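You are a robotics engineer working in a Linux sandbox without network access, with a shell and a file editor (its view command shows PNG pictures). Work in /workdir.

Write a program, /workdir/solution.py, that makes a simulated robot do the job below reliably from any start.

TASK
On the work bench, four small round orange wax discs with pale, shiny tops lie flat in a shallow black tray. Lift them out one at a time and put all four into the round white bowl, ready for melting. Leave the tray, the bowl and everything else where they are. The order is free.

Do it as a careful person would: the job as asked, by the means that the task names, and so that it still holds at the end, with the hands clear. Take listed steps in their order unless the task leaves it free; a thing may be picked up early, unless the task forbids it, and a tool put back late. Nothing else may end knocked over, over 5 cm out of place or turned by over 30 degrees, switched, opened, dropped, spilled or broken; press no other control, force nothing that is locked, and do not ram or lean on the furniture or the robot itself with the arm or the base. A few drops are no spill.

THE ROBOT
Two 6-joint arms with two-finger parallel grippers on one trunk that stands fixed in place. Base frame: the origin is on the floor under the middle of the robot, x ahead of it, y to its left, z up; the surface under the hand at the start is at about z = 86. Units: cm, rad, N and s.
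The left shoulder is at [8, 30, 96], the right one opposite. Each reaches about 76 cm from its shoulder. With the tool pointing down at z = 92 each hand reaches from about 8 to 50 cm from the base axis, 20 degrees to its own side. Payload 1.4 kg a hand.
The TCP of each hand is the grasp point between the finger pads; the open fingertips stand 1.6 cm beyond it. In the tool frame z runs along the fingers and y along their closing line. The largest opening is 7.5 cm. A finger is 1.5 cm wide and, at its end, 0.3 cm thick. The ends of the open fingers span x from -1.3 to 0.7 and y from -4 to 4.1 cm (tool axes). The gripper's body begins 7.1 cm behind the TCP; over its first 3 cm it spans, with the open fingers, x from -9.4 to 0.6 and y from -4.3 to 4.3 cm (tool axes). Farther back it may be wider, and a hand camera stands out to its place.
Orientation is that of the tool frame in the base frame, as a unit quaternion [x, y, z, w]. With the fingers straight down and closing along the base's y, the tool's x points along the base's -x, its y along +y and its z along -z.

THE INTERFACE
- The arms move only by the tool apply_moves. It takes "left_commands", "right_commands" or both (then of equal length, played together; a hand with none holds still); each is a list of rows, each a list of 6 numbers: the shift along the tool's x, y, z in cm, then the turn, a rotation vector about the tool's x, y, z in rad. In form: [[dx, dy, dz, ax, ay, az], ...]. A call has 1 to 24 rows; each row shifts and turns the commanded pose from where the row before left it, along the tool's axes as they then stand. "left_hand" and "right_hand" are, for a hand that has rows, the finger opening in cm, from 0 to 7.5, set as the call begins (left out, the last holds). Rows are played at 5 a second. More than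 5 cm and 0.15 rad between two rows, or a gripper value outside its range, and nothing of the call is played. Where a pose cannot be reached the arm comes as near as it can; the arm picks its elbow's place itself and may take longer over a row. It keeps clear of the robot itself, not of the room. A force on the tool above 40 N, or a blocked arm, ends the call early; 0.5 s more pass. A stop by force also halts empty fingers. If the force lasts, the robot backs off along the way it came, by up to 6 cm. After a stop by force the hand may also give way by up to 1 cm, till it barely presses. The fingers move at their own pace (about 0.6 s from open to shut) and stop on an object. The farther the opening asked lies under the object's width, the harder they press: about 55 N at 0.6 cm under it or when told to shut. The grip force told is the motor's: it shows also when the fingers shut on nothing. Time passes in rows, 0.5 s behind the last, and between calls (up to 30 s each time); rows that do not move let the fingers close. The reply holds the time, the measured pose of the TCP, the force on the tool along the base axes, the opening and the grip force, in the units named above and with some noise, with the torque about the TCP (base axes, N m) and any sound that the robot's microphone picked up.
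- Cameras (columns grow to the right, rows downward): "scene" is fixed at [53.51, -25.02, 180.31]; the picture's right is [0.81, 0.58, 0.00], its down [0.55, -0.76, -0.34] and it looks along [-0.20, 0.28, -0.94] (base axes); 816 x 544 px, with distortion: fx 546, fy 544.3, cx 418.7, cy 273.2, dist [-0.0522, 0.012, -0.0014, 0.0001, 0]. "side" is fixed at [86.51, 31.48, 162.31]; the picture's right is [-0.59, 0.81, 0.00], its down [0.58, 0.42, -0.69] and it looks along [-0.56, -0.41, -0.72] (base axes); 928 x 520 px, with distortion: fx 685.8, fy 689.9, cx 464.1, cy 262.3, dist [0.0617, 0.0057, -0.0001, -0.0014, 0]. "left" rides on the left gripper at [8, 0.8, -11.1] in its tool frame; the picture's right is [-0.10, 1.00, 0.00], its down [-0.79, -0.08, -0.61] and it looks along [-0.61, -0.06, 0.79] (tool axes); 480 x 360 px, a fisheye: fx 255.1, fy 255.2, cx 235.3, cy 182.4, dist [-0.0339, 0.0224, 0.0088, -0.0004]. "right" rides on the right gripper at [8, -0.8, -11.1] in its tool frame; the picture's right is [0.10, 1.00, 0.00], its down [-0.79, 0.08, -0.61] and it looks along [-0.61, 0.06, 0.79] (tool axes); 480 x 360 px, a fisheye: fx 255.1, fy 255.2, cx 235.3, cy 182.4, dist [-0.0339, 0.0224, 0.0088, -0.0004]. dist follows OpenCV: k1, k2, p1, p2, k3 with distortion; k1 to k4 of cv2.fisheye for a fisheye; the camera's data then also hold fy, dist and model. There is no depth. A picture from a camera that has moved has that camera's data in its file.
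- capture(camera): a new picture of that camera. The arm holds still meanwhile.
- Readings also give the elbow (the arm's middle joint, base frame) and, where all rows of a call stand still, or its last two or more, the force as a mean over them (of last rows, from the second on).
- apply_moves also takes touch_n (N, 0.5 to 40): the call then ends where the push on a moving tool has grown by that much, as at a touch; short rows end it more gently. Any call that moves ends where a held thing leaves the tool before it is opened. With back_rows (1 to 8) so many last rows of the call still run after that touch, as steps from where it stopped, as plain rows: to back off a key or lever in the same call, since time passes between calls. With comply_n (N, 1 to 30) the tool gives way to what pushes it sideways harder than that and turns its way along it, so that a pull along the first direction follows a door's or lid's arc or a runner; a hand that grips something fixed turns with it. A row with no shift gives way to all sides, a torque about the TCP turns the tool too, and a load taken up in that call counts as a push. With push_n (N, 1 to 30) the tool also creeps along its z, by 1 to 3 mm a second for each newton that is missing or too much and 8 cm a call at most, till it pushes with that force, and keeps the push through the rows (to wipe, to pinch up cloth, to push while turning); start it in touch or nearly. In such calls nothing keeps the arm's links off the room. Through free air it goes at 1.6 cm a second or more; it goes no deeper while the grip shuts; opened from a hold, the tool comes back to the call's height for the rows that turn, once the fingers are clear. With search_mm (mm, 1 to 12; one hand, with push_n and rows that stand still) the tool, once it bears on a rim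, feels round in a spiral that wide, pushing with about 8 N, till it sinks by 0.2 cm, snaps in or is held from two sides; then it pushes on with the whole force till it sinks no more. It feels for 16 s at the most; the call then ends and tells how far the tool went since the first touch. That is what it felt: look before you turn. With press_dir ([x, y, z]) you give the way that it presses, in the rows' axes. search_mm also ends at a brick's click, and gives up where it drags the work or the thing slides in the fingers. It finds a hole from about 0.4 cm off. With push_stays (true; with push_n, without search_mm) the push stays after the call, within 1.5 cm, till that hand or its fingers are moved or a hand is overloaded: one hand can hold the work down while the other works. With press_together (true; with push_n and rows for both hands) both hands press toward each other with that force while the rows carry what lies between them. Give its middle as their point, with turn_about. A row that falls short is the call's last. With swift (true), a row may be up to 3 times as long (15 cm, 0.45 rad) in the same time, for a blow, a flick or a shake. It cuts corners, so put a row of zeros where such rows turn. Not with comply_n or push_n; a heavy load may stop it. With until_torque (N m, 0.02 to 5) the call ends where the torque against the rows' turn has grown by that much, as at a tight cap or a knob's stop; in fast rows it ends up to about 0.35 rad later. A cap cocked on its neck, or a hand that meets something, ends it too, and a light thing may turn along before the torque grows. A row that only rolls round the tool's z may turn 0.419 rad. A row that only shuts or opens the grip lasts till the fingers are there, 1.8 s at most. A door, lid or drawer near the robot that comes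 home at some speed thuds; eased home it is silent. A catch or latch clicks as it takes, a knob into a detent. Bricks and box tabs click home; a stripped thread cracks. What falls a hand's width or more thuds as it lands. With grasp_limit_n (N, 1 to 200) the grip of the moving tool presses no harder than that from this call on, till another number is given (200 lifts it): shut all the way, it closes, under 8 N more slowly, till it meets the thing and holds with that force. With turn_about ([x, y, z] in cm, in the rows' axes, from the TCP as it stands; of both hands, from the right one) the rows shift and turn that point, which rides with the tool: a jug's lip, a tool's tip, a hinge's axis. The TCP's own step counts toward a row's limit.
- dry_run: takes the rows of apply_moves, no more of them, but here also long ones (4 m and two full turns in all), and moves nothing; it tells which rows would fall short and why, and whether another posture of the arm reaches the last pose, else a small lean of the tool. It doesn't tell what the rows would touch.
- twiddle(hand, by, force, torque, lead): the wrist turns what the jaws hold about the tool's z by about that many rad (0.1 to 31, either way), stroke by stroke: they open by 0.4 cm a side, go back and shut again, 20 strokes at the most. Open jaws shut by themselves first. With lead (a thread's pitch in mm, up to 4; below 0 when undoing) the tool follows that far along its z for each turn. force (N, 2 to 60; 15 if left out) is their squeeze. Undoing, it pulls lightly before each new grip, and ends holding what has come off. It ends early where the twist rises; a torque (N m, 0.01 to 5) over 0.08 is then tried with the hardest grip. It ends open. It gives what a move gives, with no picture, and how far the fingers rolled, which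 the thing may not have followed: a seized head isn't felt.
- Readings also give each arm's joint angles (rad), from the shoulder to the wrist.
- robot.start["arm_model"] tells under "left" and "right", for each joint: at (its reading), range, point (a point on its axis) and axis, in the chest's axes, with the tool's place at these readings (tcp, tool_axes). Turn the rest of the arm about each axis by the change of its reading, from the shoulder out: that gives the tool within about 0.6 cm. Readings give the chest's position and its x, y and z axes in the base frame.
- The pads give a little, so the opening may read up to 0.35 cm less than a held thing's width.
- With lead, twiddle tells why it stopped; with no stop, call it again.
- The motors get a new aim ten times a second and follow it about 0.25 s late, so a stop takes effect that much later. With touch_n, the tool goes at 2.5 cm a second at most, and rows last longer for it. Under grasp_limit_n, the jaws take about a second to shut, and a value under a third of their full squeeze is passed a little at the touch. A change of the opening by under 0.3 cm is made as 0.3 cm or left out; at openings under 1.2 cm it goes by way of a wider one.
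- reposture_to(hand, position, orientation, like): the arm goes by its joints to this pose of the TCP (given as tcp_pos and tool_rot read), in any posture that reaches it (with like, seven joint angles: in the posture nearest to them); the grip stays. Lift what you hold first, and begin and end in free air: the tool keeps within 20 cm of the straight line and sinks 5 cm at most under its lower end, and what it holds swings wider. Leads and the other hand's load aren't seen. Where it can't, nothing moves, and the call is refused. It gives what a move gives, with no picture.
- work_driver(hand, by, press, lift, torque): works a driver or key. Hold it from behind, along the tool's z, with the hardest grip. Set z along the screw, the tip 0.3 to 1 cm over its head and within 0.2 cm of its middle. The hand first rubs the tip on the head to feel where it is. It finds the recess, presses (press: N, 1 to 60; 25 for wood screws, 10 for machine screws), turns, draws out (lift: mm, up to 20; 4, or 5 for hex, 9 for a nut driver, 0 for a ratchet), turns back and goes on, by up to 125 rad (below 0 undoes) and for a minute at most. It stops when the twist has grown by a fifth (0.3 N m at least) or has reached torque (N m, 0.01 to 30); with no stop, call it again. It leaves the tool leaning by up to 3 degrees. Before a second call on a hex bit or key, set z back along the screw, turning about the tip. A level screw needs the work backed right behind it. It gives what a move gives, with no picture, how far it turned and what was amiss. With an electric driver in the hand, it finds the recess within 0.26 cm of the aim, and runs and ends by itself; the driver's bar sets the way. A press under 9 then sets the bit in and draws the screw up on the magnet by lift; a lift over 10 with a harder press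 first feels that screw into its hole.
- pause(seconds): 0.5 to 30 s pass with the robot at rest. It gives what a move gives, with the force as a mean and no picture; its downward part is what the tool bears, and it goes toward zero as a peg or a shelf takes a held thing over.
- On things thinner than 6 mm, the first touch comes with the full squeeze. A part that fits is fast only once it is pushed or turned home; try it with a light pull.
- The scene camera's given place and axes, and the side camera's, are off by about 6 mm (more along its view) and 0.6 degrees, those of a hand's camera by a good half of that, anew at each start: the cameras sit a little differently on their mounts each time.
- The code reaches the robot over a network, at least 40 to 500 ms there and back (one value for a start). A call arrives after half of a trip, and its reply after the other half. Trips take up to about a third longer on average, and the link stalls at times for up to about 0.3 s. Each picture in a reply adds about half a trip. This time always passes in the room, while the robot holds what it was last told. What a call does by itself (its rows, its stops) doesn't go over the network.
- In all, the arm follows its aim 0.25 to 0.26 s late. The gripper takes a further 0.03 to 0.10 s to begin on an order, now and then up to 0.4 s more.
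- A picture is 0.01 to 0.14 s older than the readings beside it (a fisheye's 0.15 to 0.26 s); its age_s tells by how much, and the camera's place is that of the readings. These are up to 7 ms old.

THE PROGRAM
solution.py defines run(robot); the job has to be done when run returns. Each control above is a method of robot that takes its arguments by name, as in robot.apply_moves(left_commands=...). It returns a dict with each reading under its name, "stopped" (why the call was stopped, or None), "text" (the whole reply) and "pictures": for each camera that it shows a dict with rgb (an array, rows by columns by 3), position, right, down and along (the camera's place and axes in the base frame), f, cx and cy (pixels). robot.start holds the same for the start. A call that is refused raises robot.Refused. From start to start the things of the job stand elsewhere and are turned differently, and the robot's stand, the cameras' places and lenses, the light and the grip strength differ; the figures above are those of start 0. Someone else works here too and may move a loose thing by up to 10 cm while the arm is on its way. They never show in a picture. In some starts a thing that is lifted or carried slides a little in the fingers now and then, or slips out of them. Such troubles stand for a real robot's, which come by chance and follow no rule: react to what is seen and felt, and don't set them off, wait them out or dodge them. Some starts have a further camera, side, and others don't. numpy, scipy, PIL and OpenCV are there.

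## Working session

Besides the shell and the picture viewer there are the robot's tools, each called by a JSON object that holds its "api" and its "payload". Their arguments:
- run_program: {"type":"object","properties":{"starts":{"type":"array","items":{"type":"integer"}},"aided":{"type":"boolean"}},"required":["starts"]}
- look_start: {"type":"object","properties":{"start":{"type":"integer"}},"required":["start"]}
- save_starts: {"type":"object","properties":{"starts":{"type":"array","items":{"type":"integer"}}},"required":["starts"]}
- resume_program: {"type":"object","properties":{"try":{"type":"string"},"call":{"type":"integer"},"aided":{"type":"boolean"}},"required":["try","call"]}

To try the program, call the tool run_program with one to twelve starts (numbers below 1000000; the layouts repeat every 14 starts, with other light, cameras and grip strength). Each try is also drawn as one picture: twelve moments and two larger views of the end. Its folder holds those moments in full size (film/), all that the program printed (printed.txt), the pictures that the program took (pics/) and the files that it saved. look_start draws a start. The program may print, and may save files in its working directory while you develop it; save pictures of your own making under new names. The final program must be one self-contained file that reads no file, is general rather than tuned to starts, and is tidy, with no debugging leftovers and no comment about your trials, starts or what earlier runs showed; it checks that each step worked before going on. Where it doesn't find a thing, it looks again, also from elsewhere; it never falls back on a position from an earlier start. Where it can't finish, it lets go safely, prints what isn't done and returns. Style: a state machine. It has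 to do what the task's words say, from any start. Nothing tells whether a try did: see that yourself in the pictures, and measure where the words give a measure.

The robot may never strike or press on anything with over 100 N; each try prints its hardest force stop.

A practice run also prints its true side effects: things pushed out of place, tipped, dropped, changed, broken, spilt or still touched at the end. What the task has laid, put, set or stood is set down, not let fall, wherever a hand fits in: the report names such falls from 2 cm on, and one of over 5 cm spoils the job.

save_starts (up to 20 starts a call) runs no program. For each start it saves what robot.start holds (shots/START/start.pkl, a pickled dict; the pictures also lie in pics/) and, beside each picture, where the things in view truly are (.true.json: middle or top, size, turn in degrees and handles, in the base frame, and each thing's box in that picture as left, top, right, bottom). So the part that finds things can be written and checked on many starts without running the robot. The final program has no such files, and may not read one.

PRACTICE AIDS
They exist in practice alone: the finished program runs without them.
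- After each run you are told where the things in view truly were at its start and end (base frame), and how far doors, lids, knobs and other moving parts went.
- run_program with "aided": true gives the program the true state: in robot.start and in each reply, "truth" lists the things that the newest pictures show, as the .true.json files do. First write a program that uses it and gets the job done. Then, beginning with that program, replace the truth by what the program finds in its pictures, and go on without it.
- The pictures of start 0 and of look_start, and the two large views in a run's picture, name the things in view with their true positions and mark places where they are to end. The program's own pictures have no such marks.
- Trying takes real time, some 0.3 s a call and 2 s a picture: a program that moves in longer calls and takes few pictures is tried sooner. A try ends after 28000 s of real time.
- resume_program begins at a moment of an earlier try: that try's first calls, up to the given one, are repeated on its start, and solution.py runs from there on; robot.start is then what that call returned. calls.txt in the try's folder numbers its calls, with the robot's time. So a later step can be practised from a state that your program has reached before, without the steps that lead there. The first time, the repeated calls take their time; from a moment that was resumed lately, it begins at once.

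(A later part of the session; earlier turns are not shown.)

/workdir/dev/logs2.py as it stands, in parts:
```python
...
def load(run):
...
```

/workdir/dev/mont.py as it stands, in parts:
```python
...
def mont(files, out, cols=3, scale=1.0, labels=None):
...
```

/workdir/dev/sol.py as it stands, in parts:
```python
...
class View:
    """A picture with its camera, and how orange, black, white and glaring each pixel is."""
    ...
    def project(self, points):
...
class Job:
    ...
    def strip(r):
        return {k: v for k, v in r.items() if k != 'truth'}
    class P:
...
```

```bash
cd /workdir/dev; cat > t_stop.py <<'EOF'
import sys,re,glob
import numpy as np
def vec(l,key): return np.array(re.search(key+r' \[([^\]]*)\]',l).group(1).split(),float)
for r in sys.argv[1:]:
    L=[l.rstrip() for l in open(f'../runs/{r}/trace.txt')]
    out=[]
    for i,l in enumerate(L):
        if l=='STATE grip':
            j=i+1; seg=[]
            while not L[j].startswith('STATE'): seg.append(L[j]); j+=1
            st=[k for k,s in enumerate(seg) if s.startswith('stop')]
            dn=[k for k,s in enumerate(seg) if s.startswith('down')]
            if not dn or dn[0]+1>=len(seg): continue
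            dz=float(seg[dn[0]].strip(']').split()[-1]); mv=[s for s in seg[:dn[0]] if s.startswith('mv')]
            if not mv: continue
            z0=vec(mv[-1],'tip')[2]-dz
            after=[s for s in seg[dn[0]:] if s.startswith('mv')][0]
            w=float(re.search(r' w ([\d.]+)',after).group(1))
            s=seg[st[0]].split()[2:] if st else ['-']*3
            out.append('%5s p%s l%s >%5.2f >%5.2f w%.2f%s'%(s[0],s[1],s[2],dz,vec(after,'tip')[2]-z0,w,'*' if w<3.6 else ' '))
    print(r)
    for k in range(0,len(out),3): print('  ',' | '.join(out[k:k+3]))
EOF
python3 t_stop.py $(cd ../runs; ls -d 011_*) 012_start29
```

```text
011_start1
   -0.03 p0.75 l1.08 > 0.14 > 0.03 w3.65  |  0.02 p0.62 l1.22 > 0.06 > 0.05 w3.68  |  0.01 p1.11 l1.82 > 0.11 > 0.10 w3.68 
    0.03 p0.71 l1.33 > 0.09 > 0.07 w3.71  |  0.01 p0.58 l1.02 > 0.09 > 0.05 w3.71  |  0.01 p0.73 l1.12 > 0.03 > 0.04 w3.68 
    0.06 p0.85 l1.21 > 0.07 > 0.16 w3.65  |  0.03 p0.63 l1.34 > 0.04 > 0.07 w3.65 
011_start10
   -0.08 p0.95 l1.56 >-0.03 >-0.04 w3.65  | -0.01 p0.62 l1.04 > 0.20 > 0.02 w3.69  |  0.05 p0.62 l1.28 > 0.10 > 0.11 w3.69 
    0.01 p0.62 l1.17 > 0.03 > 0.03 w3.69  | -0.01 p0.60 l1.02 > 0.08 > 0.10 w3.69 
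011_start11
   -0.06 p0.88 l1.38 >-0.03 >-0.02 w3.66  | -0.10 p0.50 l1.17 >-0.10 >-0.10 w3.66  | -0.01 p0.59 l1.11 >-0.00 > 0.01 w3.69 
   -0.02 p0.58 l0.95 > 0.12 > 0.17 w3.63  | -0.05 p0.55 l0.98 >-0.03 >-0.03 w3.69  |  0.03 p0.66 l1.20 > 0.05 > 0.05 w3.69 
011_start12
   -0.07 p0.85 l1.17 >-0.01 >-0.04 w3.69  | -0.06 p0.51 l0.97 > 0.15 > 0.00 w3.69  | -0.06 p0.69 l1.34 >-0.02 >-0.02 w3.63 
   -0.16 p0.86 l1.37 >-0.01 > 0.43 w1.26* | -0.05 p0.73 l1.34 >-0.03 >-0.01 w3.66  | -0.05 p0.55 l1.07 >-0.05 >-0.02 w3.69 
   -0.09 p0.72 l1.19 >-0.04 >-0.07 w3.66  | -0.10 p0.89 l1.50 >-0.06 >-0.06 w3.66  | -0.02 p0.52 l1.21 >-0.01 >-0.02 w3.66 
   -0.11 p0.73 l1.04 > 0.16 >-0.05 w3.69 
011_start13
   -0.10 p0.97 l1.64 >-0.06 >-0.06 w3.65  | -0.06 p0.76 l1.13 >-0.02 > 0.29 w3.54* | -0.01 p1.09 l1.72 > 0.07 > 0.05 w3.66 
   -0.13 p0.87 l1.40 >-0.05 >-0.07 w3.66  | -0.10 p0.82 l1.29 >-0.05 >-0.05 w3.68 
011_start3
   -0.06 p0.69 l1.05 > 0.21 > 0.02 w3.67  | -0.06 p0.74 l1.21 > 0.10 >-0.03 w3.69  | -0.06 p0.60 l1.26 >-0.02 > 0.01 w3.67 
   -0.03 p0.57 l1.06 > 0.00 >-0.02 w3.69  |  0.00 p0.60 l1.21 > 0.04 > 0.00 w3.70  |  0.00 p0.75 l1.05 > 0.14 > 0.05 w3.69 
   -0.06 p0.58 l1.17 >-0.02 >-0.01 w3.70 
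011_start4
    0.01 p0.61 l1.36 > 0.01 > 0.02 w3.67  |  0.02 p0.80 l1.31 > 0.05 > 0.08 w3.67  | -0.03 p0.57 l1.01 >-0.01 >-0.01 w3.67 
   -0.02 p0.65 l1.10 >-0.00 >-0.02 w3.71  |  0.00 p0.73 l1.14 > 0.05 > 0.06 w3.71  |  0.07 p0.74 l1.58 > 0.10 > 0.10 w3.71 
   -0.08 p0.52 l0.95 > 0.10 >-0.05 w3.71 
011_start5
   -0.20 p0.88 l1.46 >-0.16 >-0.14 w3.68  | -0.08 p0.73 l1.15 >-0.05 > 0.32 w3.51* | -0.13 p0.58 l1.04 >-0.11 >-0.14 w3.65 
   -0.06 p0.95 l1.59 >-0.02 >-0.02 w3.68  | -0.05 p0.55 l0.91 >-0.03 >-0.04 w3.71 
011_start6
   -0.02 p0.58 l1.08 > 0.14 > 0.02 w3.65  |  0.01 p0.74 l1.10 > 0.09 > 0.08 w3.65  | -0.03 p0.53 l1.08 > 0.15 > 0.02 w3.67 
    0.03 p0.69 l1.22 > 0.29 > 0.09 w3.65  | -0.02 p0.73 l1.20 > 0.01 > 0.01 w3.70  |  0.06 p0.62 l1.24 > 0.17 > 0.10 w3.67 
    0.02 p1.00 l1.44 > 0.06 > 0.14 w3.70  |  0.12 p0.58 l0.94 > 0.29 > 0.14 w3.67 
011_start7
   -0.05 p0.88 l1.34 > 0.24 > 0.02 w3.64  | -0.00 p0.61 l1.25 > 0.02 >-0.00 w3.67  |  0.01 p0.61 l1.07 > 0.10 > 0.06 w3.67 
   -0.03 p0.60 l1.15 >-0.01 > 0.00 w3.70  | -0.02 p1.00 l1.68 > 0.04 > 0.04 w3.67  | -0.05 p0.58 l0.83 > 0.07 > 0.01 w3.67 
    0.01 p0.87 l1.20 > 0.08 > 0.10 w3.67 
011_start8
   -0.17 p0.62 l1.05 >-0.07 >-0.13 w3.66  | -0.11 p0.99 l1.54 >-0.09 >-0.07 w3.66  | -0.05 p0.86 l1.38 > 0.01 >-0.02 w3.66 
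   -0.10 p0.53 l1.16 >-0.09 >-0.05 w3.66  | -0.14 p0.94 l1.40 >-0.06 >-0.07 w3.69  | -0.06 p0.54 l1.21 >-0.05 >-0.04 w3.66 
   -0.12 p0.52 l1.02 >-0.10 > 0.04 w3.57* | -0.06 p0.62 l1.17 > 0.17 >-0.03 w3.66 
011_start9
   -0.09 p0.68 l1.17 >-0.07 >-0.07 w3.66  | -0.05 p0.88 l1.26 >-0.01 > 0.00 w3.71  | -0.06 p0.54 l0.83 >-0.02 >-0.05 w3.71 
   -0.05 p0.51 l1.04 > 0.07 >-0.03 w3.67  | -0.11 p0.56 l0.95 >-0.06 >-0.07 w3.69  | -0.05 p0.61 l1.16 >-0.02 >-0.02 w3.66 
012_start29
   -0.15 p0.92 l1.34 >-0.08 >-0.12 w3.66  | -0.07 p0.73 l1.24 > 0.22 > 0.37 w3.39* | -0.03 p0.57 l1.07 >-0.02 > 0.00 w3.66 
   -0.09 p0.65 l1.09 >-0.06 >-0.02 w3.70  |  0.02 p0.97 l1.37 > 0.35 > 1.47 w1.02* | -0.03 p0.86 l1.08 > 0.26 > 0.01 w3.70 
    0.32 p0.56 l0.38 > 0.59 > 0.76 w1.50* | -0.02 p0.52 l0.54 > 0.03 > 0.02 w3.70  | -0.05 p0.55 l1.16 > 0.10 >-0.02 w3.66 
   -0.07 p0.96 l0.88 > 0.16 > 1.42 w0.22* | -0.02 p0.58 l1.02 >-0.02 > 0.00 w3.66  | -0.06 p0.53 l1.29 > 0.03 > 0.02 w3.70 
    0.06 p0.60 l0.36 > 0.43 > 0.51 w3.30*
```

```bash
cd /workdir/runs; python3 - <<'EOF'
import glob,re,numpy as np
for f in sorted(glob.glob('00[789]*/trace.txt')+glob.glob('011_start[17]/trace.txt')):
    T=[]; st=None; out=[]; last=None; states=[]
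    for l in open(f):
        if l.startswith('STATE'): states.append(l.split()[1][:3])
        m=re.search(r'make\[([^\]]*)\]',l)
        if m:
            t=np.array(m.group(1).split(','),float)
            if last is not None and np.linalg.norm(t-last)>0.05: out.append('%s:%s'%('/'.join(states),str((t-last)[:2].round(1)).replace(' ',',')))
            last=t; states=[]
    print(f,' '.join(out)[:600])
EOF
```

```text
007_start0/trace.txt 
008_start0/trace.txt 
009_start0/trace.txt gri/car:[0.1,0.,] gri/lay/wit/sur:[,0.1,-0.3] gri/lay/wit/sur:[,0.1,-0.2] gri/car:[,0.,,-0.1] gri/lay/wit/sur:[,0.1,-0.1] gri/car:[0.1,0.,]
009_start12/trace.txt gri/lay/wit/sur:[0.4,0.1] gri/lay/wit/sur:[,0.1,-0.6] gri/wit/sur:[0.5,0.8] :[,0.3,-0.2] gri/wit/sur:[,0.6,-0.8] :[,0.3,-0.2] gri/wit/sur:[,0.3,-0.8] :[-0.1,,0.,] gri/car:[-0.9,-0.4] lay:[-6.3,22.5] wit/sur:[-0.6,,0.7] gri/lay/wit/sur:[0.1,0.3]
009_start15/trace.txt gri/lay/wit/sur:[,0.3,-0.5] gri/car:[-0.2,-0.3] gri/lay/wit/sur:[,0.,,-0.1] gri/car:[0.4,0.1] gri/car:[,0.,,-0.5] lay:[0.,,0.1] gri/lay/wit/sur:[,0.2,-0.5] gri/car:[,0.1,-0.2]
009_start2/trace.txt gri/lay/wit/sur:[,0.1,-0.2] gri/lay/wit/sur:[,0.1,-0.2] gri/lay/wit/sur:[0.,,0.1]
011_start1/trace.txt gri/car:[0.1,0.,] gri/car:[0.2,0.,]
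011_start7/trace.txt gri/rel/wit/sur:[,0.1,-0.1] gri/car:[0.,,0.1] gri/rel/wit/sur:[,0.1,-0.2] gri/car:[0.,,0.1] gri/car:[0.1,0.,]
```

```bash
cd /workdir; f=runs/012_start26/trace.txt; sed -n "222,262p" $f | grep -v "^cand" | cut -c1-175; echo; f=runs/012_start24/trace.txt; sed -n "181,212p" $f | grep -v "^cand" | cut -c1-175
```

```text
tray [ 58.93 -11.64  86.4 ] 90.46 0.74
survey [ 36.67   5.99 185.75] [61.47 22.9  92.06] out [[ 62.    -6.5   86.4 ] [ 62.   -16.25  86.4 ] [ 56.12 -16.38  86.4 ] [ 58.12  13.75  86.  ]] in []
STATE choose
costs 46.00 117.45 29.00
costs shove 30.00
choose left [58.12 13.75 86.  ] 30.00 30 room 2.24 shove [ 2.44 -2.65  0.  ] 
STATE approach
mv l 203.70 tip [57.06 13.05 95.55] lag [-0.24  0.1  -0.05] tilt 29.58 w 4.61 0.00 F [-7.5  4.3 -3.9]  
mv l 206.60 tip [57.21 12.62 92.38] lag [-0.06 -0.15  1.73] tilt 27.56 w 4.61 0.00 F [-2.8  0.9  4.4]  
   truth make[58.0,-12.2,87.0]y90 wash[60.7,22.4,89.1]t1 wax [55.0,-17.2,87.2] wax [57.2,13.3,86.8]t180 wax [61.0,-17.2,87.2] wax [61.0,-7.2,87.2]
disc [58.02 12.52 86.65] d [-0.11 -1.23  0.65] axis [10.12  1.94] q 0.76
mv l 210.10 tip [56.69 10.79 88.5 ] lag [-0.2  -0.96  1.19] tilt 23.39 w 4.57 0.10 F [ 3.  -3.2  4.7]  
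   truth make[58.0,-12.2,87.0]y90 wash[60.5,20.5,91.3]t48 wax [55.0,-17.2,87.2] wax [57.1,13.5,87.0]t170 wax [61.0,-17.2,87.2] wax [61.0,-7.2,87.2]
disc [58.11 13.08 86.77] d [0.09 0.56 0.12] axis [-6.52 -0.77] q 0.57
STATE shove
mv l 213.10 tip [56.66 11.37 88.41] lag [-0.39 -1.74  0.74] tilt 23.42 w 4.57 0.10 F [ 6.2 -6.5  6.4]  
mv l 214.80 tip [56.93 13.24 87.49] lag [-0.33 -0.73  0.52] tilt 23.62 w 4.57 0.00 F [ 2.7 -2.9  2.8]  
mv l 216.50 tip [57.02 12.94 86.99] lag [-0.2  -0.02  0.24] tilt 23.36 w 4.61 0.00 F [-7.2  3.6 -0.5]  
down [ 0.14  0.75 -0.27]
mv l 218.30 tip [57.89 11.45 87.29] lag [0.   0.11 0.26] tilt 24.47 w 4.61 0.00 F [-7.5  3.9 -1.9]  
mv l 220.00 tip [58.37 10.39 87.13] lag [-0.13  0.1   0.12] tilt 24.99 w 4.61 0.10 F [-7.3  4.  -0.7]  
mv l 221.70 tip [59.44  9.5  87.36] lag [-0.02  0.06  0.21] tilt 28.09 w 4.61 0.10 F [1.3 0.1 1.8]  
STATE withdraw
mv l 224.30 tip [59.39  9.46 94.07] lag [ 0.   -0.06 -1.52] tilt 35.32 w 4.61 0.00 F [-1.8  1.3 -2.3]  
mv l 227.90 tip [29.83 39.67 97.82] lag [-0.16 -0.35  0.22] tilt 15.06 w 4.61 0.10 F [3.1 0.1 0.9]  
STATE survey
   truth make[58.0,-12.2,87.0]y90 wash[61.0,21.2,91.3]t64 wax [55.0,-17.2,87.2] wax [57.7,11.0,86.8]t180 wax [61.0,-17.2,87.2] wax [61.0,-7.2,87.2]
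bowl [60.99 19.58 92.1 ] 0.34
survey [ 36.67   5.99 185.75] None out [] in []
   truth make[58.0,-12.2,87.0]y90 wash[61.0,21.2,91.3]t64 wax [55.0,-17.2,87.2] wax [57.7,11.0,86.8]t180 wax [61.0,-17.2,87.2] wax [61.0,-7.2,87.2]
bowl [58.63 19.75 92.1 ] 0.35
survey [ 87.37 -28.44 169.99] None out [] in []
mv l 233.20 tip [ 41.91  20.87 101.61] lag [-0.09 -0.13  0.01] tilt 8.02 w 4.61 0.00 F [-5.9  1.8 -3.1]  
   truth make[58.0,-12.2,87.0]y90 wash[61.0,21.2,91.3]t64 wax [55.0,-17.2,87.2] wax [57.7,11.0,86.8]t180 wax [61.0,-17.2,87.2] wax [61.0,-7.2,87.2]
mv l 236.30 tip [ 43.48   1.42 101.12] lag [ 1.41 -1.52 -0.47] tilt 18.08 w 4.61 0.00 F [ 8.3 -6.8  2.8]  
   truth make[58.0,-12.2,87.0]y90 wash[61.0,21.2,91.3]t64 wax [55.0,-17.2,87.2] wax [57.7,11.0,86.8]t180 wax [61.0,-17.2,87.2] wax [61.0,-7.2,87.2]
mv l 240.70 tip [29.83 40.03 97.65] lag [-0.14  0.03  0.05] tilt 14.51 w 4.61 0.00 F [ 2.4 -0.1  1.3]  
bowl [58.39 18.77 94.3 ] 0.21

costs shove 16.13
choose left [40.62 22.75 86.  ] 16.13 45 room 2.20 shove [ 3.21 -1.62 -0.  ] 
STATE approach
mv l 138.00 tip [39.8  21.57 95.71] lag [-0.13 -0.24  0.11] tilt 14.84 w 4.54 0.00 F [-3.7  1.7 -2.3]  
mv l 141.00 tip [39.69 21.61 90.92] lag [ 0.08 -0.19  0.44] tilt 11.02 w 4.54 0.10 F [-0.2 -0.2  1.3]  
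   truth make[43.6,-6.9,87.0]y90 wash[44.5,31.5,89.1] wax [40.6,-11.9,87.2] wax [41.3,22.3,86.8]t180 wax [46.6,-11.9,87.2] wax [46.6,-2.0,87.2]
disc [42.64 22.98 86.9 ] d [2.02 0.23 0.9 ] axis [-2.    0.61] q 1.00
mv l 143.90 tip [40.11 21.35 90.24] lag [-0.98 -0.61  1.45] tilt 9.60 w 4.54 0.00 F [ 0.8 -2.7  7.7]  
   truth make[43.6,-6.9,87.0]y90 wash[44.4,31.3,89.3]t4 wax [40.6,-11.9,87.2] wax [41.3,22.3,86.8]t180 wax [46.6,-11.9,87.2] wax [46.6,-2.0,87.2]
disc [42.38 23.05 86.76] d [-0.06  0.01 -0.06] axis [-0.21  0.44] q 0.96
STATE shove
mv l 146.80 tip [41.69 21.3  88.6 ] lag [-0.48 -1.12  1.18] tilt 11.43 w 4.54 0.10 F [-0.2 -1.7  4.4]  
mv l 148.50 tip [41.64 21.99 87.69] lag [-0.04 -1.    0.98] tilt 12.06 w 4.54 0.00 F [ 0.3 -1.8  3.8]  
mv l 150.00 tip [41.3  22.1  87.08] lag [ 0.09 -0.76  0.78] tilt 10.99 w 4.54 0.00 F [-0.3 -1.6  2.3]  
down [ 0.14  0.25 -0.19]
mv l 151.70 tip [41.69 21.83 86.86] lag [-0.39 -0.26  0.37] tilt 10.95 w 4.54 0.00 F [-4.4  0.4 -0.3]  
mv l 153.60 tip [43.27 21.04 87.04] lag [-0.44 -0.01  0.15] tilt 13.69 w 4.54 0.10 F [-4.5  0.7 -0.6]  
mv l 155.30 tip [44.62 20.21 87.48] lag [-0.21 -0.02  0.36] tilt 15.36 w 4.54 0.10 F [-4.7  0.8 -0.5]  
STATE withdraw
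mv l 157.80 tip [44.4  20.26 94.93] lag [-0.18  0.05 -0.67] tilt 19.93 w 4.54 0.00 F [-1.4  1.7 -3.3]  
mv l 160.50 tip [30.2  40.06 97.47] lag [ 0.21  0.05 -0.13] tilt 15.03 w 4.54 0.10 F [4.9 0.5 2. ]  
STATE survey
   truth
bowl [44.84 36.17 92.08] 0.75
tray [43.14 -6.05 86.4 ] 90.05 0.67
survey [ 51.12  21.54 187.69] [44.84 36.17 92.08] out [[ 40.38 -10.88  86.4 ] [ 46.25 -10.88  86.4 ] [ 46.25  -1.12  86.4 ] [ 42.12  20.88  86.  ]] in []
```

```bash
cd /workdir/dev; cat mont.py logs2.py; ls ../runs/012_start26/pics | tail -12
```

```text
import cv2, numpy as np, sys
def mont(files, out, cols=3, scale=1.0, labels=None):
    ims=[cv2.imread(f) if isinstance(f,str) else f for f in files]
    h=max(i.shape[0] for i in ims); w=max(i.shape[1] for i in ims)
    rows=(len(ims)+cols-1)//cols
    M=np.zeros((rows*h,cols*w,3),np.uint8)
    for k,i in enumerate(ims):
        i=i.copy()
        cv2.putText(i,str(labels[k]) if labels else str(k),(5,22),0,0.7,(0,255,255),2)
        M[k//cols*h:k//cols*h+i.shape[0],k%cols*w:k%cols*w+i.shape[1]]=i
    if scale!=1: M=cv2.resize(M,None,fx=scale,fy=scale,interpolation=cv2.INTER_AREA)
    cv2.imwrite(out,M)
import pickle, cv2, numpy as np
def load(run):
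    L=pickle.load(open(f'/workdir/runs/{run}/log.pkl','rb'))
    out=[];tag='start';last=None
    for i,(n,kw,r) in enumerate(L):
        if n=='note':
            if kw.startswith('STATE'): tag=kw[6:]
            continue
        if 'clock' in r: last=r
        for c,p in r.get('pictures',{}).items():
            p=dict(p); p['rgb']=cv2.imdecode(p['rgb'],1)
            after=[k for m,k,_ in L[i+1:i+8] if m=='note']
            out.append(dict(tag=tag,cam=c,pic=p,read=last,truth=r.get('truth'),after=after))
    return out
def things(p,name): return [np.array(o['centre']) for o in p['truth'] or [] if o['name']==name]
def crop(p,v,point,half,size):
    u=v.project(point); h=int(half*v.pixels_per_cm(point))
    M=np.array([[size/(2*h),0,size/2-u[0]*size/(2*h)],[0,size/(2*h),size/2-u[1]*size/(2*h)]])
    return cv2.warpAffine(np.ascontiguousarray(p['pic']['rgb'][...,::-1]),M,(size,size),flags=cv2.INTER_CUBIC),M
154_scene.json
154_scene.png
155_side.json
155_side.png
157_left.json
157_left.png
159_left.json
159_left.png
163_right.json
163_right.png
165_right.json
165_right.png
```

```bash
cd /workdir/dev; sed -n "112,140p" ../runs/012_start14/trace.txt | grep -v "^cand" | cut -c1-160; cat > t_pics.py <<'EOF'
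import sys,cv2,numpy as np
from logs2 import load
from mont import mont
from sol import View
def pics(run):
    import pickle
    L=pickle.load(open(f'/workdir/runs/{run}/log.pkl','rb')); out=[]; line=0
    for n,kw,r in L:
        if n=='note': line+=1; continue
        for c,p in r.get('pictures',{}).items():
            p=dict(p); p['rgb']=cv2.imdecode(p['rgb'],1); out.append((line,c,p,r))
    return out
if __name__=='__main__':
    ims=[];lab=[]
    for a in sys.argv[1:]:
        run,ls=a.split(':'); P=pics(run)
        for l in ls.split(','):
            line,c,p,r=min(P,key=lambda x:abs(x[0]-int(l)))
            im=np.ascontiguousarray(p['rgb'][...,::-1])
            if c in('scene','side'):
                u=View(p).project(np.array([52.,3,86])).astype(int)
                M=np.array([[2,0,240-2*u[0]],[0,2,180-2*u[1]]],float); im=cv2.warpAffine(im,M,(480,360))
            ims.append(im); lab.append('%s %d %s'%(run[-2:],line,c))
    mont(ims,'/workdir/dev/o.png',3,0.85,lab)
EOF
python3 t_pics.py 012_start14:110,124,131,334,346,461,476,686,806
```

```text
tray [ 52.36 -17.92  86.4 ] 90.46 0.97
survey [ 12.57  10.16 180.14] [46.53 10.28 92.01] out [[ 49.38 -22.88  86.4 ] [ 55.38 -22.88  86.4 ] [ 55.25 -13.    86.4 ] [ 47.5   -0.38  86.  ]] in []
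STATE choose
costs 33.25 16.50 27.00
choose right [47.5  -0.38 86.  ] 16.50 15 room 3.20   [48.51 -9.05 86.4 ]
STATE approach
mv r 85.50 tip [47.47 -0.47 96.02] lag [-0.04 -0.1   0.42] tilt 22.01 w 4.59 0.00 F [-7.7 -6.1 -3.7]  
mv r 88.20 tip [47.17 -0.63 90.53] lag [-0.08 -0.03  0.36] tilt 17.51 w 4.59 0.00 F [-5.1 -4.5 -2. ]  
   truth
disc [48.49  1.16 85.77] d [ 0.99  1.53 -0.23] axis [ 8.32 10.31] q 0.78
mv r 90.80 tip [48.43  0.58 88.58] lag [ 0.17 -0.22  0.77] tilt 20.02 w 4.58 0.20 F [-2.9 -2.3  0.9]  
   truth
disc [48.39  1.09 85.97] d [-0.09 -0.06  0.2 ] axis [ 9.86 10.92] q 0.78
mv r 92.80 tip [48.43  0.62 88.53] lag [ 0.47 -0.35  1.42] tilt 20.11 w 4.58 0.10 F [-4.5 -4.2  1.7]  
stop BLOCKED 1.76 0.65 1.42
mv r 93.90 tip [48.42  0.61 88.56] lag [ 0.46 -0.36  0.9 ] tilt 20.11 w 4.58 0.00 F [-7.  -6.5 -0.3]  
   truth
disc [48.61  1.57 85.52] d [ 0.22  0.47 -0.45] axis [4.17 1.04] q 0.71
STATE grip
down [ 0.1  -0.6   3.04]
STATE withdraw
mv r 96.80 tip [48.37  0.68 94.95] lag [-0.04  0.08 -0.64] tilt 24.33 w 4.59 0.10 F [11.5  8.8  4.5]  
mv r 101.00 tip [ 30.41 -39.85  97.36] lag [ 0.42  0.14 -0.24] tilt 15.25 w 4.59 0.10 F [ 3.2 -0.2 -0.2]  
STATE survey
   truth
```

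View /workdir/dev/o.png

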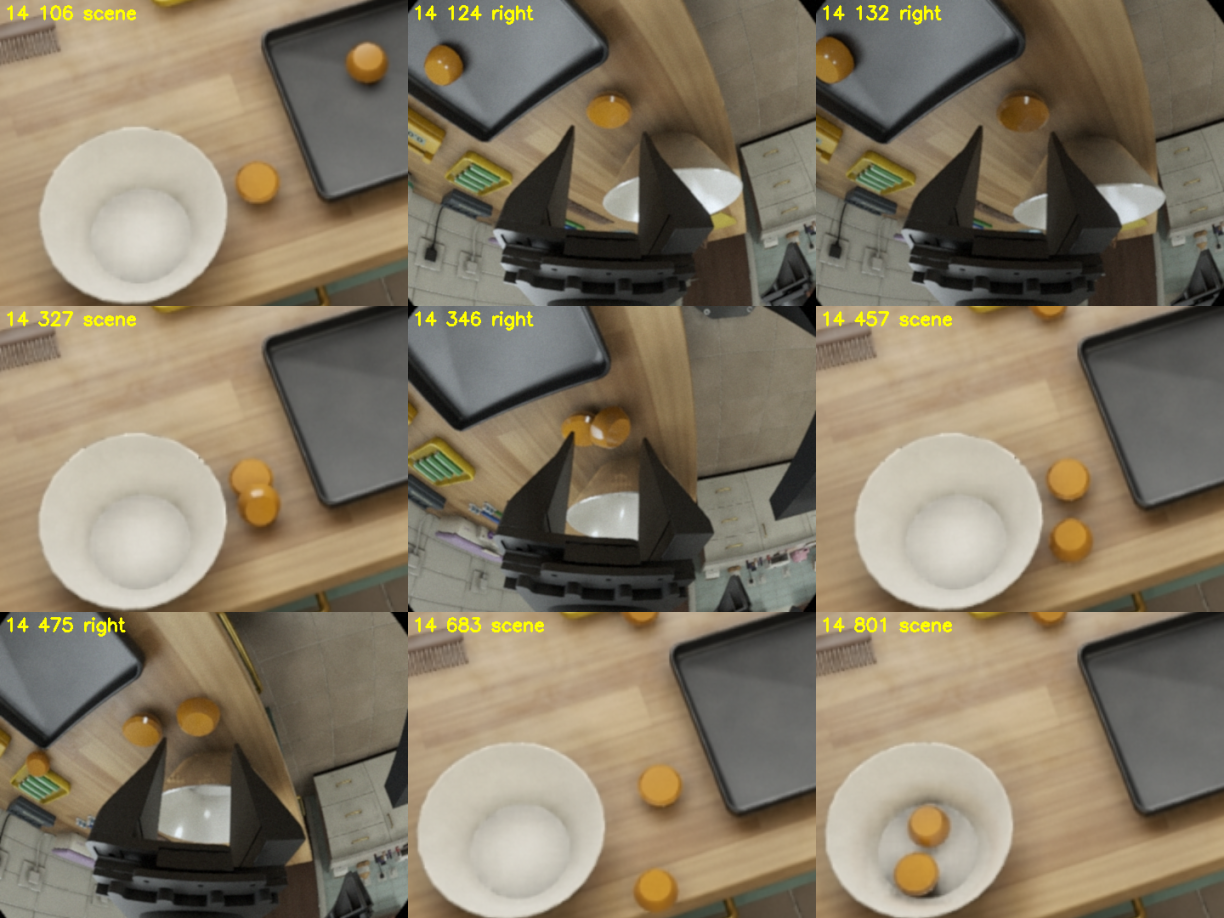

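```bash
cd /workdir; cat > solution.py <<'EOF'
import numpy as np, pickle
from scipy.spatial.transform import Rotation as R
def run(robot):
    cam=np.array(robot.start['pictures']['scene']['position']); out=[]
    robot.apply_moves(left_commands=[[0,0,-4,0,0,0]]*5, left_hand=4.6)
    p=np.array([48.,-5,132]); d=cam-p; d/=np.linalg.norm(d)
    z=np.array([1,-0.7,0.]); z-=d*(z@d); z/=np.linalg.norm(z)
    for k,(x,y) in enumerate([(np.cross(d,z),d),(np.cross(-d,z),-d),(-d,np.cross(z,-d))]):
        q=R.from_matrix(np.stack([x,y,z],1)).as_quat()
        try:
            r=robot.reposture_to(hand='left',position=p.tolist(),orientation=q.tolist())
            r=robot.capture(camera='scene'); r.pop('text'); out.append(r)
        except robot.Refused as e: print(k,e)
    pickle.dump(out,open('hand.pkl','wb'))
EOF
```

```text
(no output)
```

{"api": "run_program", "payload": {"starts": [0], "aided": true}}

```text
start 0: the program ran to its end; ended at 2 s after 4 calls; force stops 0; side effects: none; picture: runs/013_start0/film.png
truly, at the start (base frame, cm): wax disc middle [50.0, -22.2, 87.2], turned 90.0 degrees; washing bowl middle [47.1, 11.2, 89.1], turned -47.0 degrees; wax disc middle [50.0, -12.2, 87.2], turned 90.0 degrees; wax disc middle [56.0, -22.2, 87.2], turned 90.0 degrees; wax disc middle [56.0, -12.2, 87.2], turned 90.0 degrees; makeup tray middle [53.0, -17.2, 87.0], turned 90.0 degrees; cleaning cloth middle [50.7, 48.2, 86.3], its own corners [[60.0, 41.6, 86.3], [57.2, 57.1, 86.3], [41.7, 54.6, 86.3], [44.5, 39.1, 86.4]], 100% lying open; tablet drawer middle [57.5, -43.6, 72.8], slid to 0.0 (shut 0.0, open 33.0); comb middle [69.0, 21.8, 86.2], turned -94.0 degrees; battery drawer middle [57.5, 51.2, 72.8], slid to 0.0 (shut 0.0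, open 33.0); pill crusher lever middle [72.0, -36.7, 95.6], turned to -75.0 degrees (shut -75.0, open 0.0); pill crusher middle [72.0, -40.5, 88.1], turned 0.0 degrees; saline bottle middle [73.0, -24.0, 91.4], turned -90.0 degrees; water jug middle [72.0, 40.8, 92.3], turned 90.0 degrees; saline bottle cap middle [73.0, -24.0, 96.3], turned -90.0 degrees; dental drawer middle [57.5, 3.5, 72.8], slid to 0.0 (shut 0.0, open 33.0)
truly, at the end (base frame, cm): wax disc middle [50.0, -22.2, 87.2], turned 90.0 degrees; washing bowl middle [47.1, 11.2, 89.1], turned -47.0 degrees; wax disc middle [50.0, -12.2, 87.2], turned 90.0 degrees; wax disc middle [56.0, -22.2, 87.2], turned 90.0 degrees; wax disc middle [56.0, -12.2, 87.2], turned 90.0 degrees; makeup tray middle [53.0, -17.2, 87.0], turned 90.0 degrees; cleaning cloth middle [50.7, 48.2, 86.3], its own corners [[60.0, 41.6, 86.3], [57.2, 57.1, 86.3], [41.7, 54.6, 86.3], [44.5, 39.1, 86.4]], 100% lying open; tablet drawer middle [57.5, -43.6, 72.8], slid to 0.0 (shut 0.0, open 33.0); comb middle [69.0, 21.8, 86.2], turned -94.0 degrees; pill crusher lever middle [72.0, -36.7, 95.6], turned to -75.0 degrees (shut -75.0, open 0.0); pill crusher middle [72.0, -40.5, 88.1], turned 0.0 degrees; saline bottle middle [73.0, -24.0, 91.4], turned -90.0 degrees; water jug middle [72.0, 40.8, 92.3], turned 90.0 degrees; saline bottle cap middle [73.0, -24.0, 96.3], turned -90.0 degrees; battery tester middle [71.0, -13.2, 87.5], turned -90.0 degrees; battery tester slider middle [72.7, -16.7, 88.9], slid to -0.0 (shut 0.0, open 1.4)
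truly, parts that move: tablet drawer slides from 0 (shut) to 330 (open) mm: 0 at the start, 0 to 0 on the way, 0 at the end; battery drawer slides from 0 (shut) to 330 (open) mm: 0 at the start, 0 to 0 on the way, 0 at the end; pill crusher lever turns from -75 (shut) to 0 (open) degrees: -75 at the start, -75 to -75 on the way, -75 at the end; dental drawer slides from 0 (shut) to 330 (open) mm: 0 at the start, 0 to 0 on the way, 0 at the end; battery tester slider slides from 0 (shut) to 14 (open) mm: -0 at the start, -0 to -0 on the way, -0 at the end
0 it found no way there; nothing moved
1 it found no way there; nothing moved
2 it found no way there; nothing moved
```

```bash
cd /workdir; cat > solution.py <<'EOF'
import numpy as np, pickle
from scipy.spatial.transform import Rotation as R
def run(robot):
    out=[]; cur=[np.array(robot.start['left_tcp_pos']),R.from_quat(robot.start['left_tool_rot'])]
    def go(p,r,n=24):
        rows=[]; rv=(cur[1].inv()*r).as_rotvec()/n; q=cur[1]; d=(np.array(p)-cur[0])/n
        for k in range(n):
            rows.append(np.r_[q.inv().apply(d),rv].tolist()); q=q*R.from_rotvec(rv)
        cur[:]=np.array(p,float),r
        print(robot.apply_moves(left_commands=rows,left_hand=4.6)['left_tcp_pos'])
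    base=R.from_matrix(np.diag([-1.,1,-1]))
    go([45,25,105],R.from_euler('ZY',[0,-30],degrees=True)*base)
    fl=R.from_euler('ZY',[-40,-90],degrees=True)*base
    go([52,-8,130],fl)
    for a in (0,80,-10,-100):
        go([52,-8,130],fl*R.from_euler('z',a,degrees=True)); robot.pause(seconds=0.5)
        r=robot.capture(camera='scene'); r.pop('text'); out.append(r)
    pickle.dump(out,open('hand.pkl','wb'))
EOF
```

```text
(no output)
```

{"api": "run_program", "payload": {"starts": [0], "aided": true}}

```text
start 0: the program ran to its end; ended at 40 s after 14 calls; force stops 0; side effects: none; picture: runs/014_start0/film.png
truly, at the start (base frame, cm): wax disc middle [50.0, -22.2, 87.2], turned 90.0 degrees; washing bowl middle [47.1, 11.2, 89.1], turned -47.0 degrees; wax disc middle [50.0, -12.2, 87.2], turned 90.0 degrees; wax disc middle [56.0, -22.2, 87.2], turned 90.0 degrees; wax disc middle [56.0, -12.2, 87.2], turned 90.0 degrees; makeup tray middle [53.0, -17.2, 87.0], turned 90.0 degrees; cleaning cloth middle [50.7, 48.2, 86.3], its own corners [[60.0, 41.6, 86.3], [57.2, 57.1, 86.3], [41.7, 54.6, 86.3], [44.5, 39.1, 86.4]], 100% lying open; tablet drawer middle [57.5, -43.6, 72.8], slid to 0.0 (shut 0.0, open 33.0); comb middle [69.0, 21.8, 86.2], turned -94.0 degrees; battery drawer middle [57.5, 51.2, 72.8], slid to 0.0 (shut 0.0, open 33.0); pill crusher lever middle [72.0, -36.7, 95.6], turned to -75.0 degrees (shut -75.0, open 0.0); pill crusher middle [72.0, -40.5, 88.1], turned 0.0 degrees; saline bottle middle [73.0, -24.0, 91.4], turned -90.0 degrees; water jug middle [72.0, 40.8, 92.3], turned 90.0 degrees; saline bottle cap middle [73.0, -24.0, 96.3], turned -90.0 degrees; dental drawer middle [57.5, 3.5, 72.8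], slid to 0.0 (shut 0.0, open 33.0)
truly, at the end (base frame, cm): wax disc middle [50.0, -22.2, 87.2], turned 90.0 degrees; washing bowl middle [47.1, 11.2, 89.1], turned -47.0 degrees; wax disc middle [50.0, -12.2, 87.2], turned 90.0 degrees; wax disc middle [56.0, -22.2, 87.2], turned 90.0 degrees; wax disc middle [56.0, -12.2, 87.2], turned 90.0 degrees; makeup tray middle [53.0, -17.2, 87.0], turned 90.0 degrees; tablet drawer middle [57.5, -43.6, 72.8], slid to 0.0 (shut 0.0, open 33.0); pill crusher lever middle [72.0, -36.7, 95.6], turned to -75.0 degrees (shut -75.0, open 0.0); pill crusher middle [72.0, -40.5, 88.1], turned 0.0 degrees; saline bottle middle [73.0, -24.0, 91.4], turned -90.0 degrees; saline bottle cap middle [73.0, -24.0, 96.3], turned -90.0 degrees; battery tester middle [71.0, -13.2, 87.5], turned -90.0 degrees; battery tester slider middle [72.7, -16.7, 88.9], slid to -0.0 (shut 0.0, open 1.4); tablet middle [69.2, -52.3, 86.7], turned -90.0 degrees; tablet middle [69.2, -55.5, 86.7], turned -90.0 degrees; tablet middle [72.8, -52.3, 86.7], turned -90.0 degrees
truly, parts that move: tablet drawer slides from 0 (shut) to 330 (open) mm: 0 at the start, 0 to 0 on the way, 0 at the end; battery drawer slides from 0 (shut) to 330 (open) mm: 0 at the start, 0 to 0 on the way, 0 at the end; pill crusher lever turns from -75 (shut) to 0 (open) degrees: -75 at the start, -75 to -75 on the way, -75 at the end; dental drawer slides from 0 (shut) to 330 (open) mm: 0 at the start, 0 to 0 on the way, 0 at the end; battery tester slider slides from 0 (shut) to 14 (open) mm: -0 at the start, -0 to -0 on the way, -0 at the end
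[44.94, 24.97, 104.14]
[51.97, -7.63, 130.15]
[51.96, -7.63, 130.27]
[52.38, -8.31, 129.17]
[52.01, -8.2, 129.52]
[52.34, -8.41, 129.29]
```

```bash
cd /workdir/dev; cat > t_shape.py <<'EOF'
import pickle,cv2,numpy as np,glob
from sol import View,Rotation
from mont import mont
O=pickle.load(open(sorted(glob.glob('../runs/*/hand.pkl'))[-1],'rb')); ims=[]
for r in O:
    v=View(r['pictures']['scene']); p=np.array(r['left_tcp_pos']); Q=Rotation.from_quat(r['left_tool_rot']).as_matrix()
    s=(v.origin-p)@Q; s/=np.linalg.norm(s); print(p,s.round(2))
    S=25; a,b=np.meshgrid(np.arange(-12,12,1/S),np.arange(-15,4,1/S))
    if abs(s[1])>abs(s[0]): P=np.stack([a,np.sign(s[1])*2.5+0*a,b],-1)
    else: P=np.stack([0*a,a,b],-1)
    uv=v.project(p+P@Q.T).astype(np.float32)
    im=cv2.remap(np.ascontiguousarray(r['pictures']['scene']['rgb'][...,::-1]),uv[...,0],uv[...,1],cv2.INTER_CUBIC)
    im=(255*(im/255.)**0.6).astype(np.uint8)
    for k in range(-12,13,2):
        for j in range(-14,4,2): cv2.circle(im,(int((k+12)*S),int((j+15)*S)),4 if k==0 and j==0 else 1,(0,0,255),-1)
    ims.append(im)
mont(ims,'o.png',2)
EOF
python3 t_shape.py
```

```text
Traceback (most recent call last):
  File "/workdir/dev/t_shape.py", line 6, in <module>
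    v=View(r['pictures']['scene']); p=np.array(r['left_tcp_pos']); Q=Rotation.from_quat(r['left_tool_rot']).as_matrix()
                                               ~^^^^^^^^^^^^^^^^
KeyError: 'left_tcp_pos'
```

View /workdir/dev/o.png

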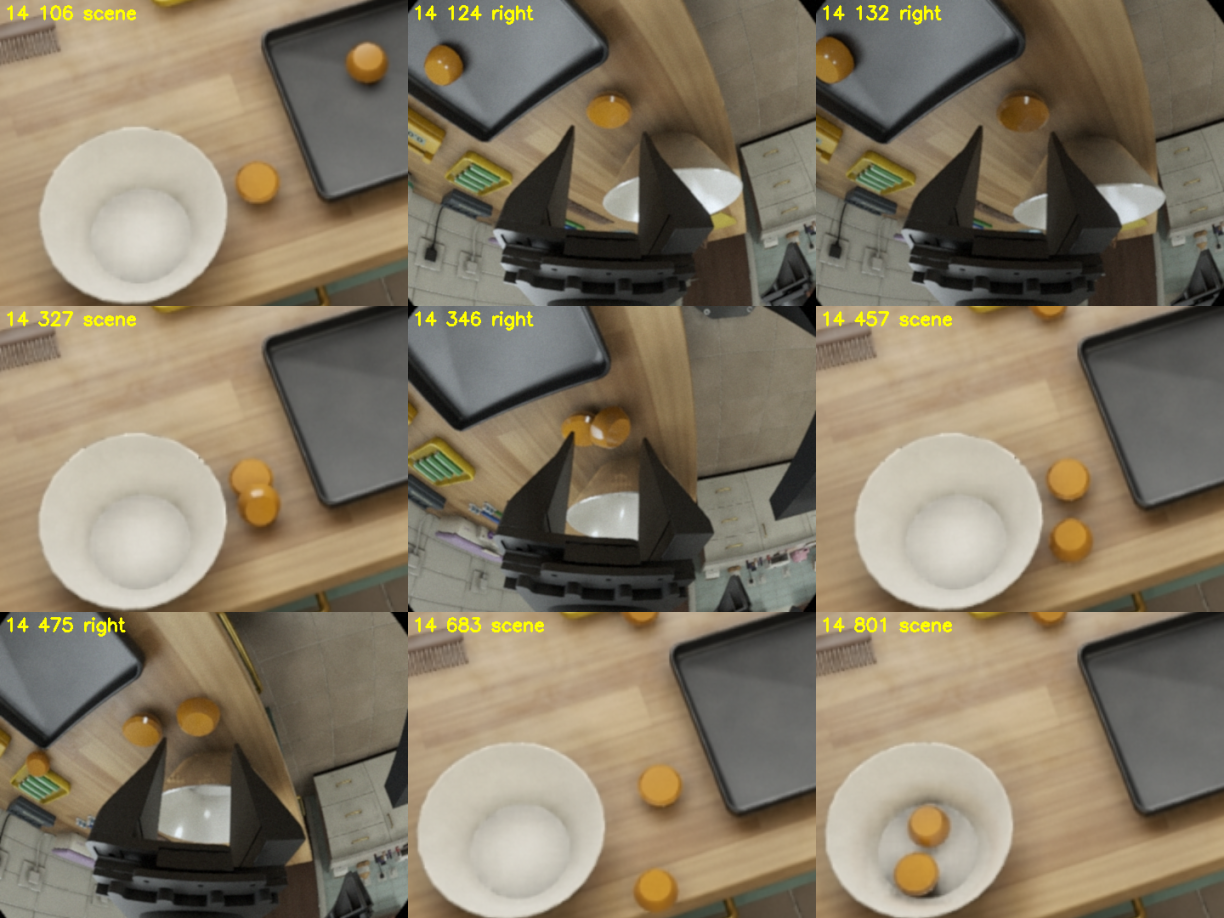

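```bash
cd /workdir/dev; python3 - <<'EOF'
s=open('t_shape.py').read()
s=s.replace("for r in O:","PP=[[51.96,-7.63,130.27],[52.38,-8.31,129.17],[52.01,-8.2,129.52],[52.34,-8.41,129.29]]\nfor r,p,a in zip(O,PP,(0,80,-10,-100)):")
s=s.replace("p=np.array(r['left_tcp_pos']); Q=Rotation.from_quat(r['left_tool_rot']).as_matrix()","p=np.array(p); Q=Rotation.from_euler('ZY',[-40,-90],degrees=True).as_matrix()@np.diag([-1.,1,-1])@Rotation.from_euler('z',a,degrees=True).as_matrix()")
s=s.replace("mont(ims,'o.png',2)","mont(ims,'o2.png',2)")
open('t_shape.py','w').write(s)
EOF
python3 t_shape.py
```

```text
[ 51.96  -7.63 130.27] [-0.94 -0.23  0.23]
[ 52.38  -8.31 129.17] [-0.39  0.9   0.22]
[ 52.01  -8.2  129.52] [-0.9  -0.38  0.22]
[ 52.34  -8.41 129.29] [ 0.38 -0.9   0.22]
```

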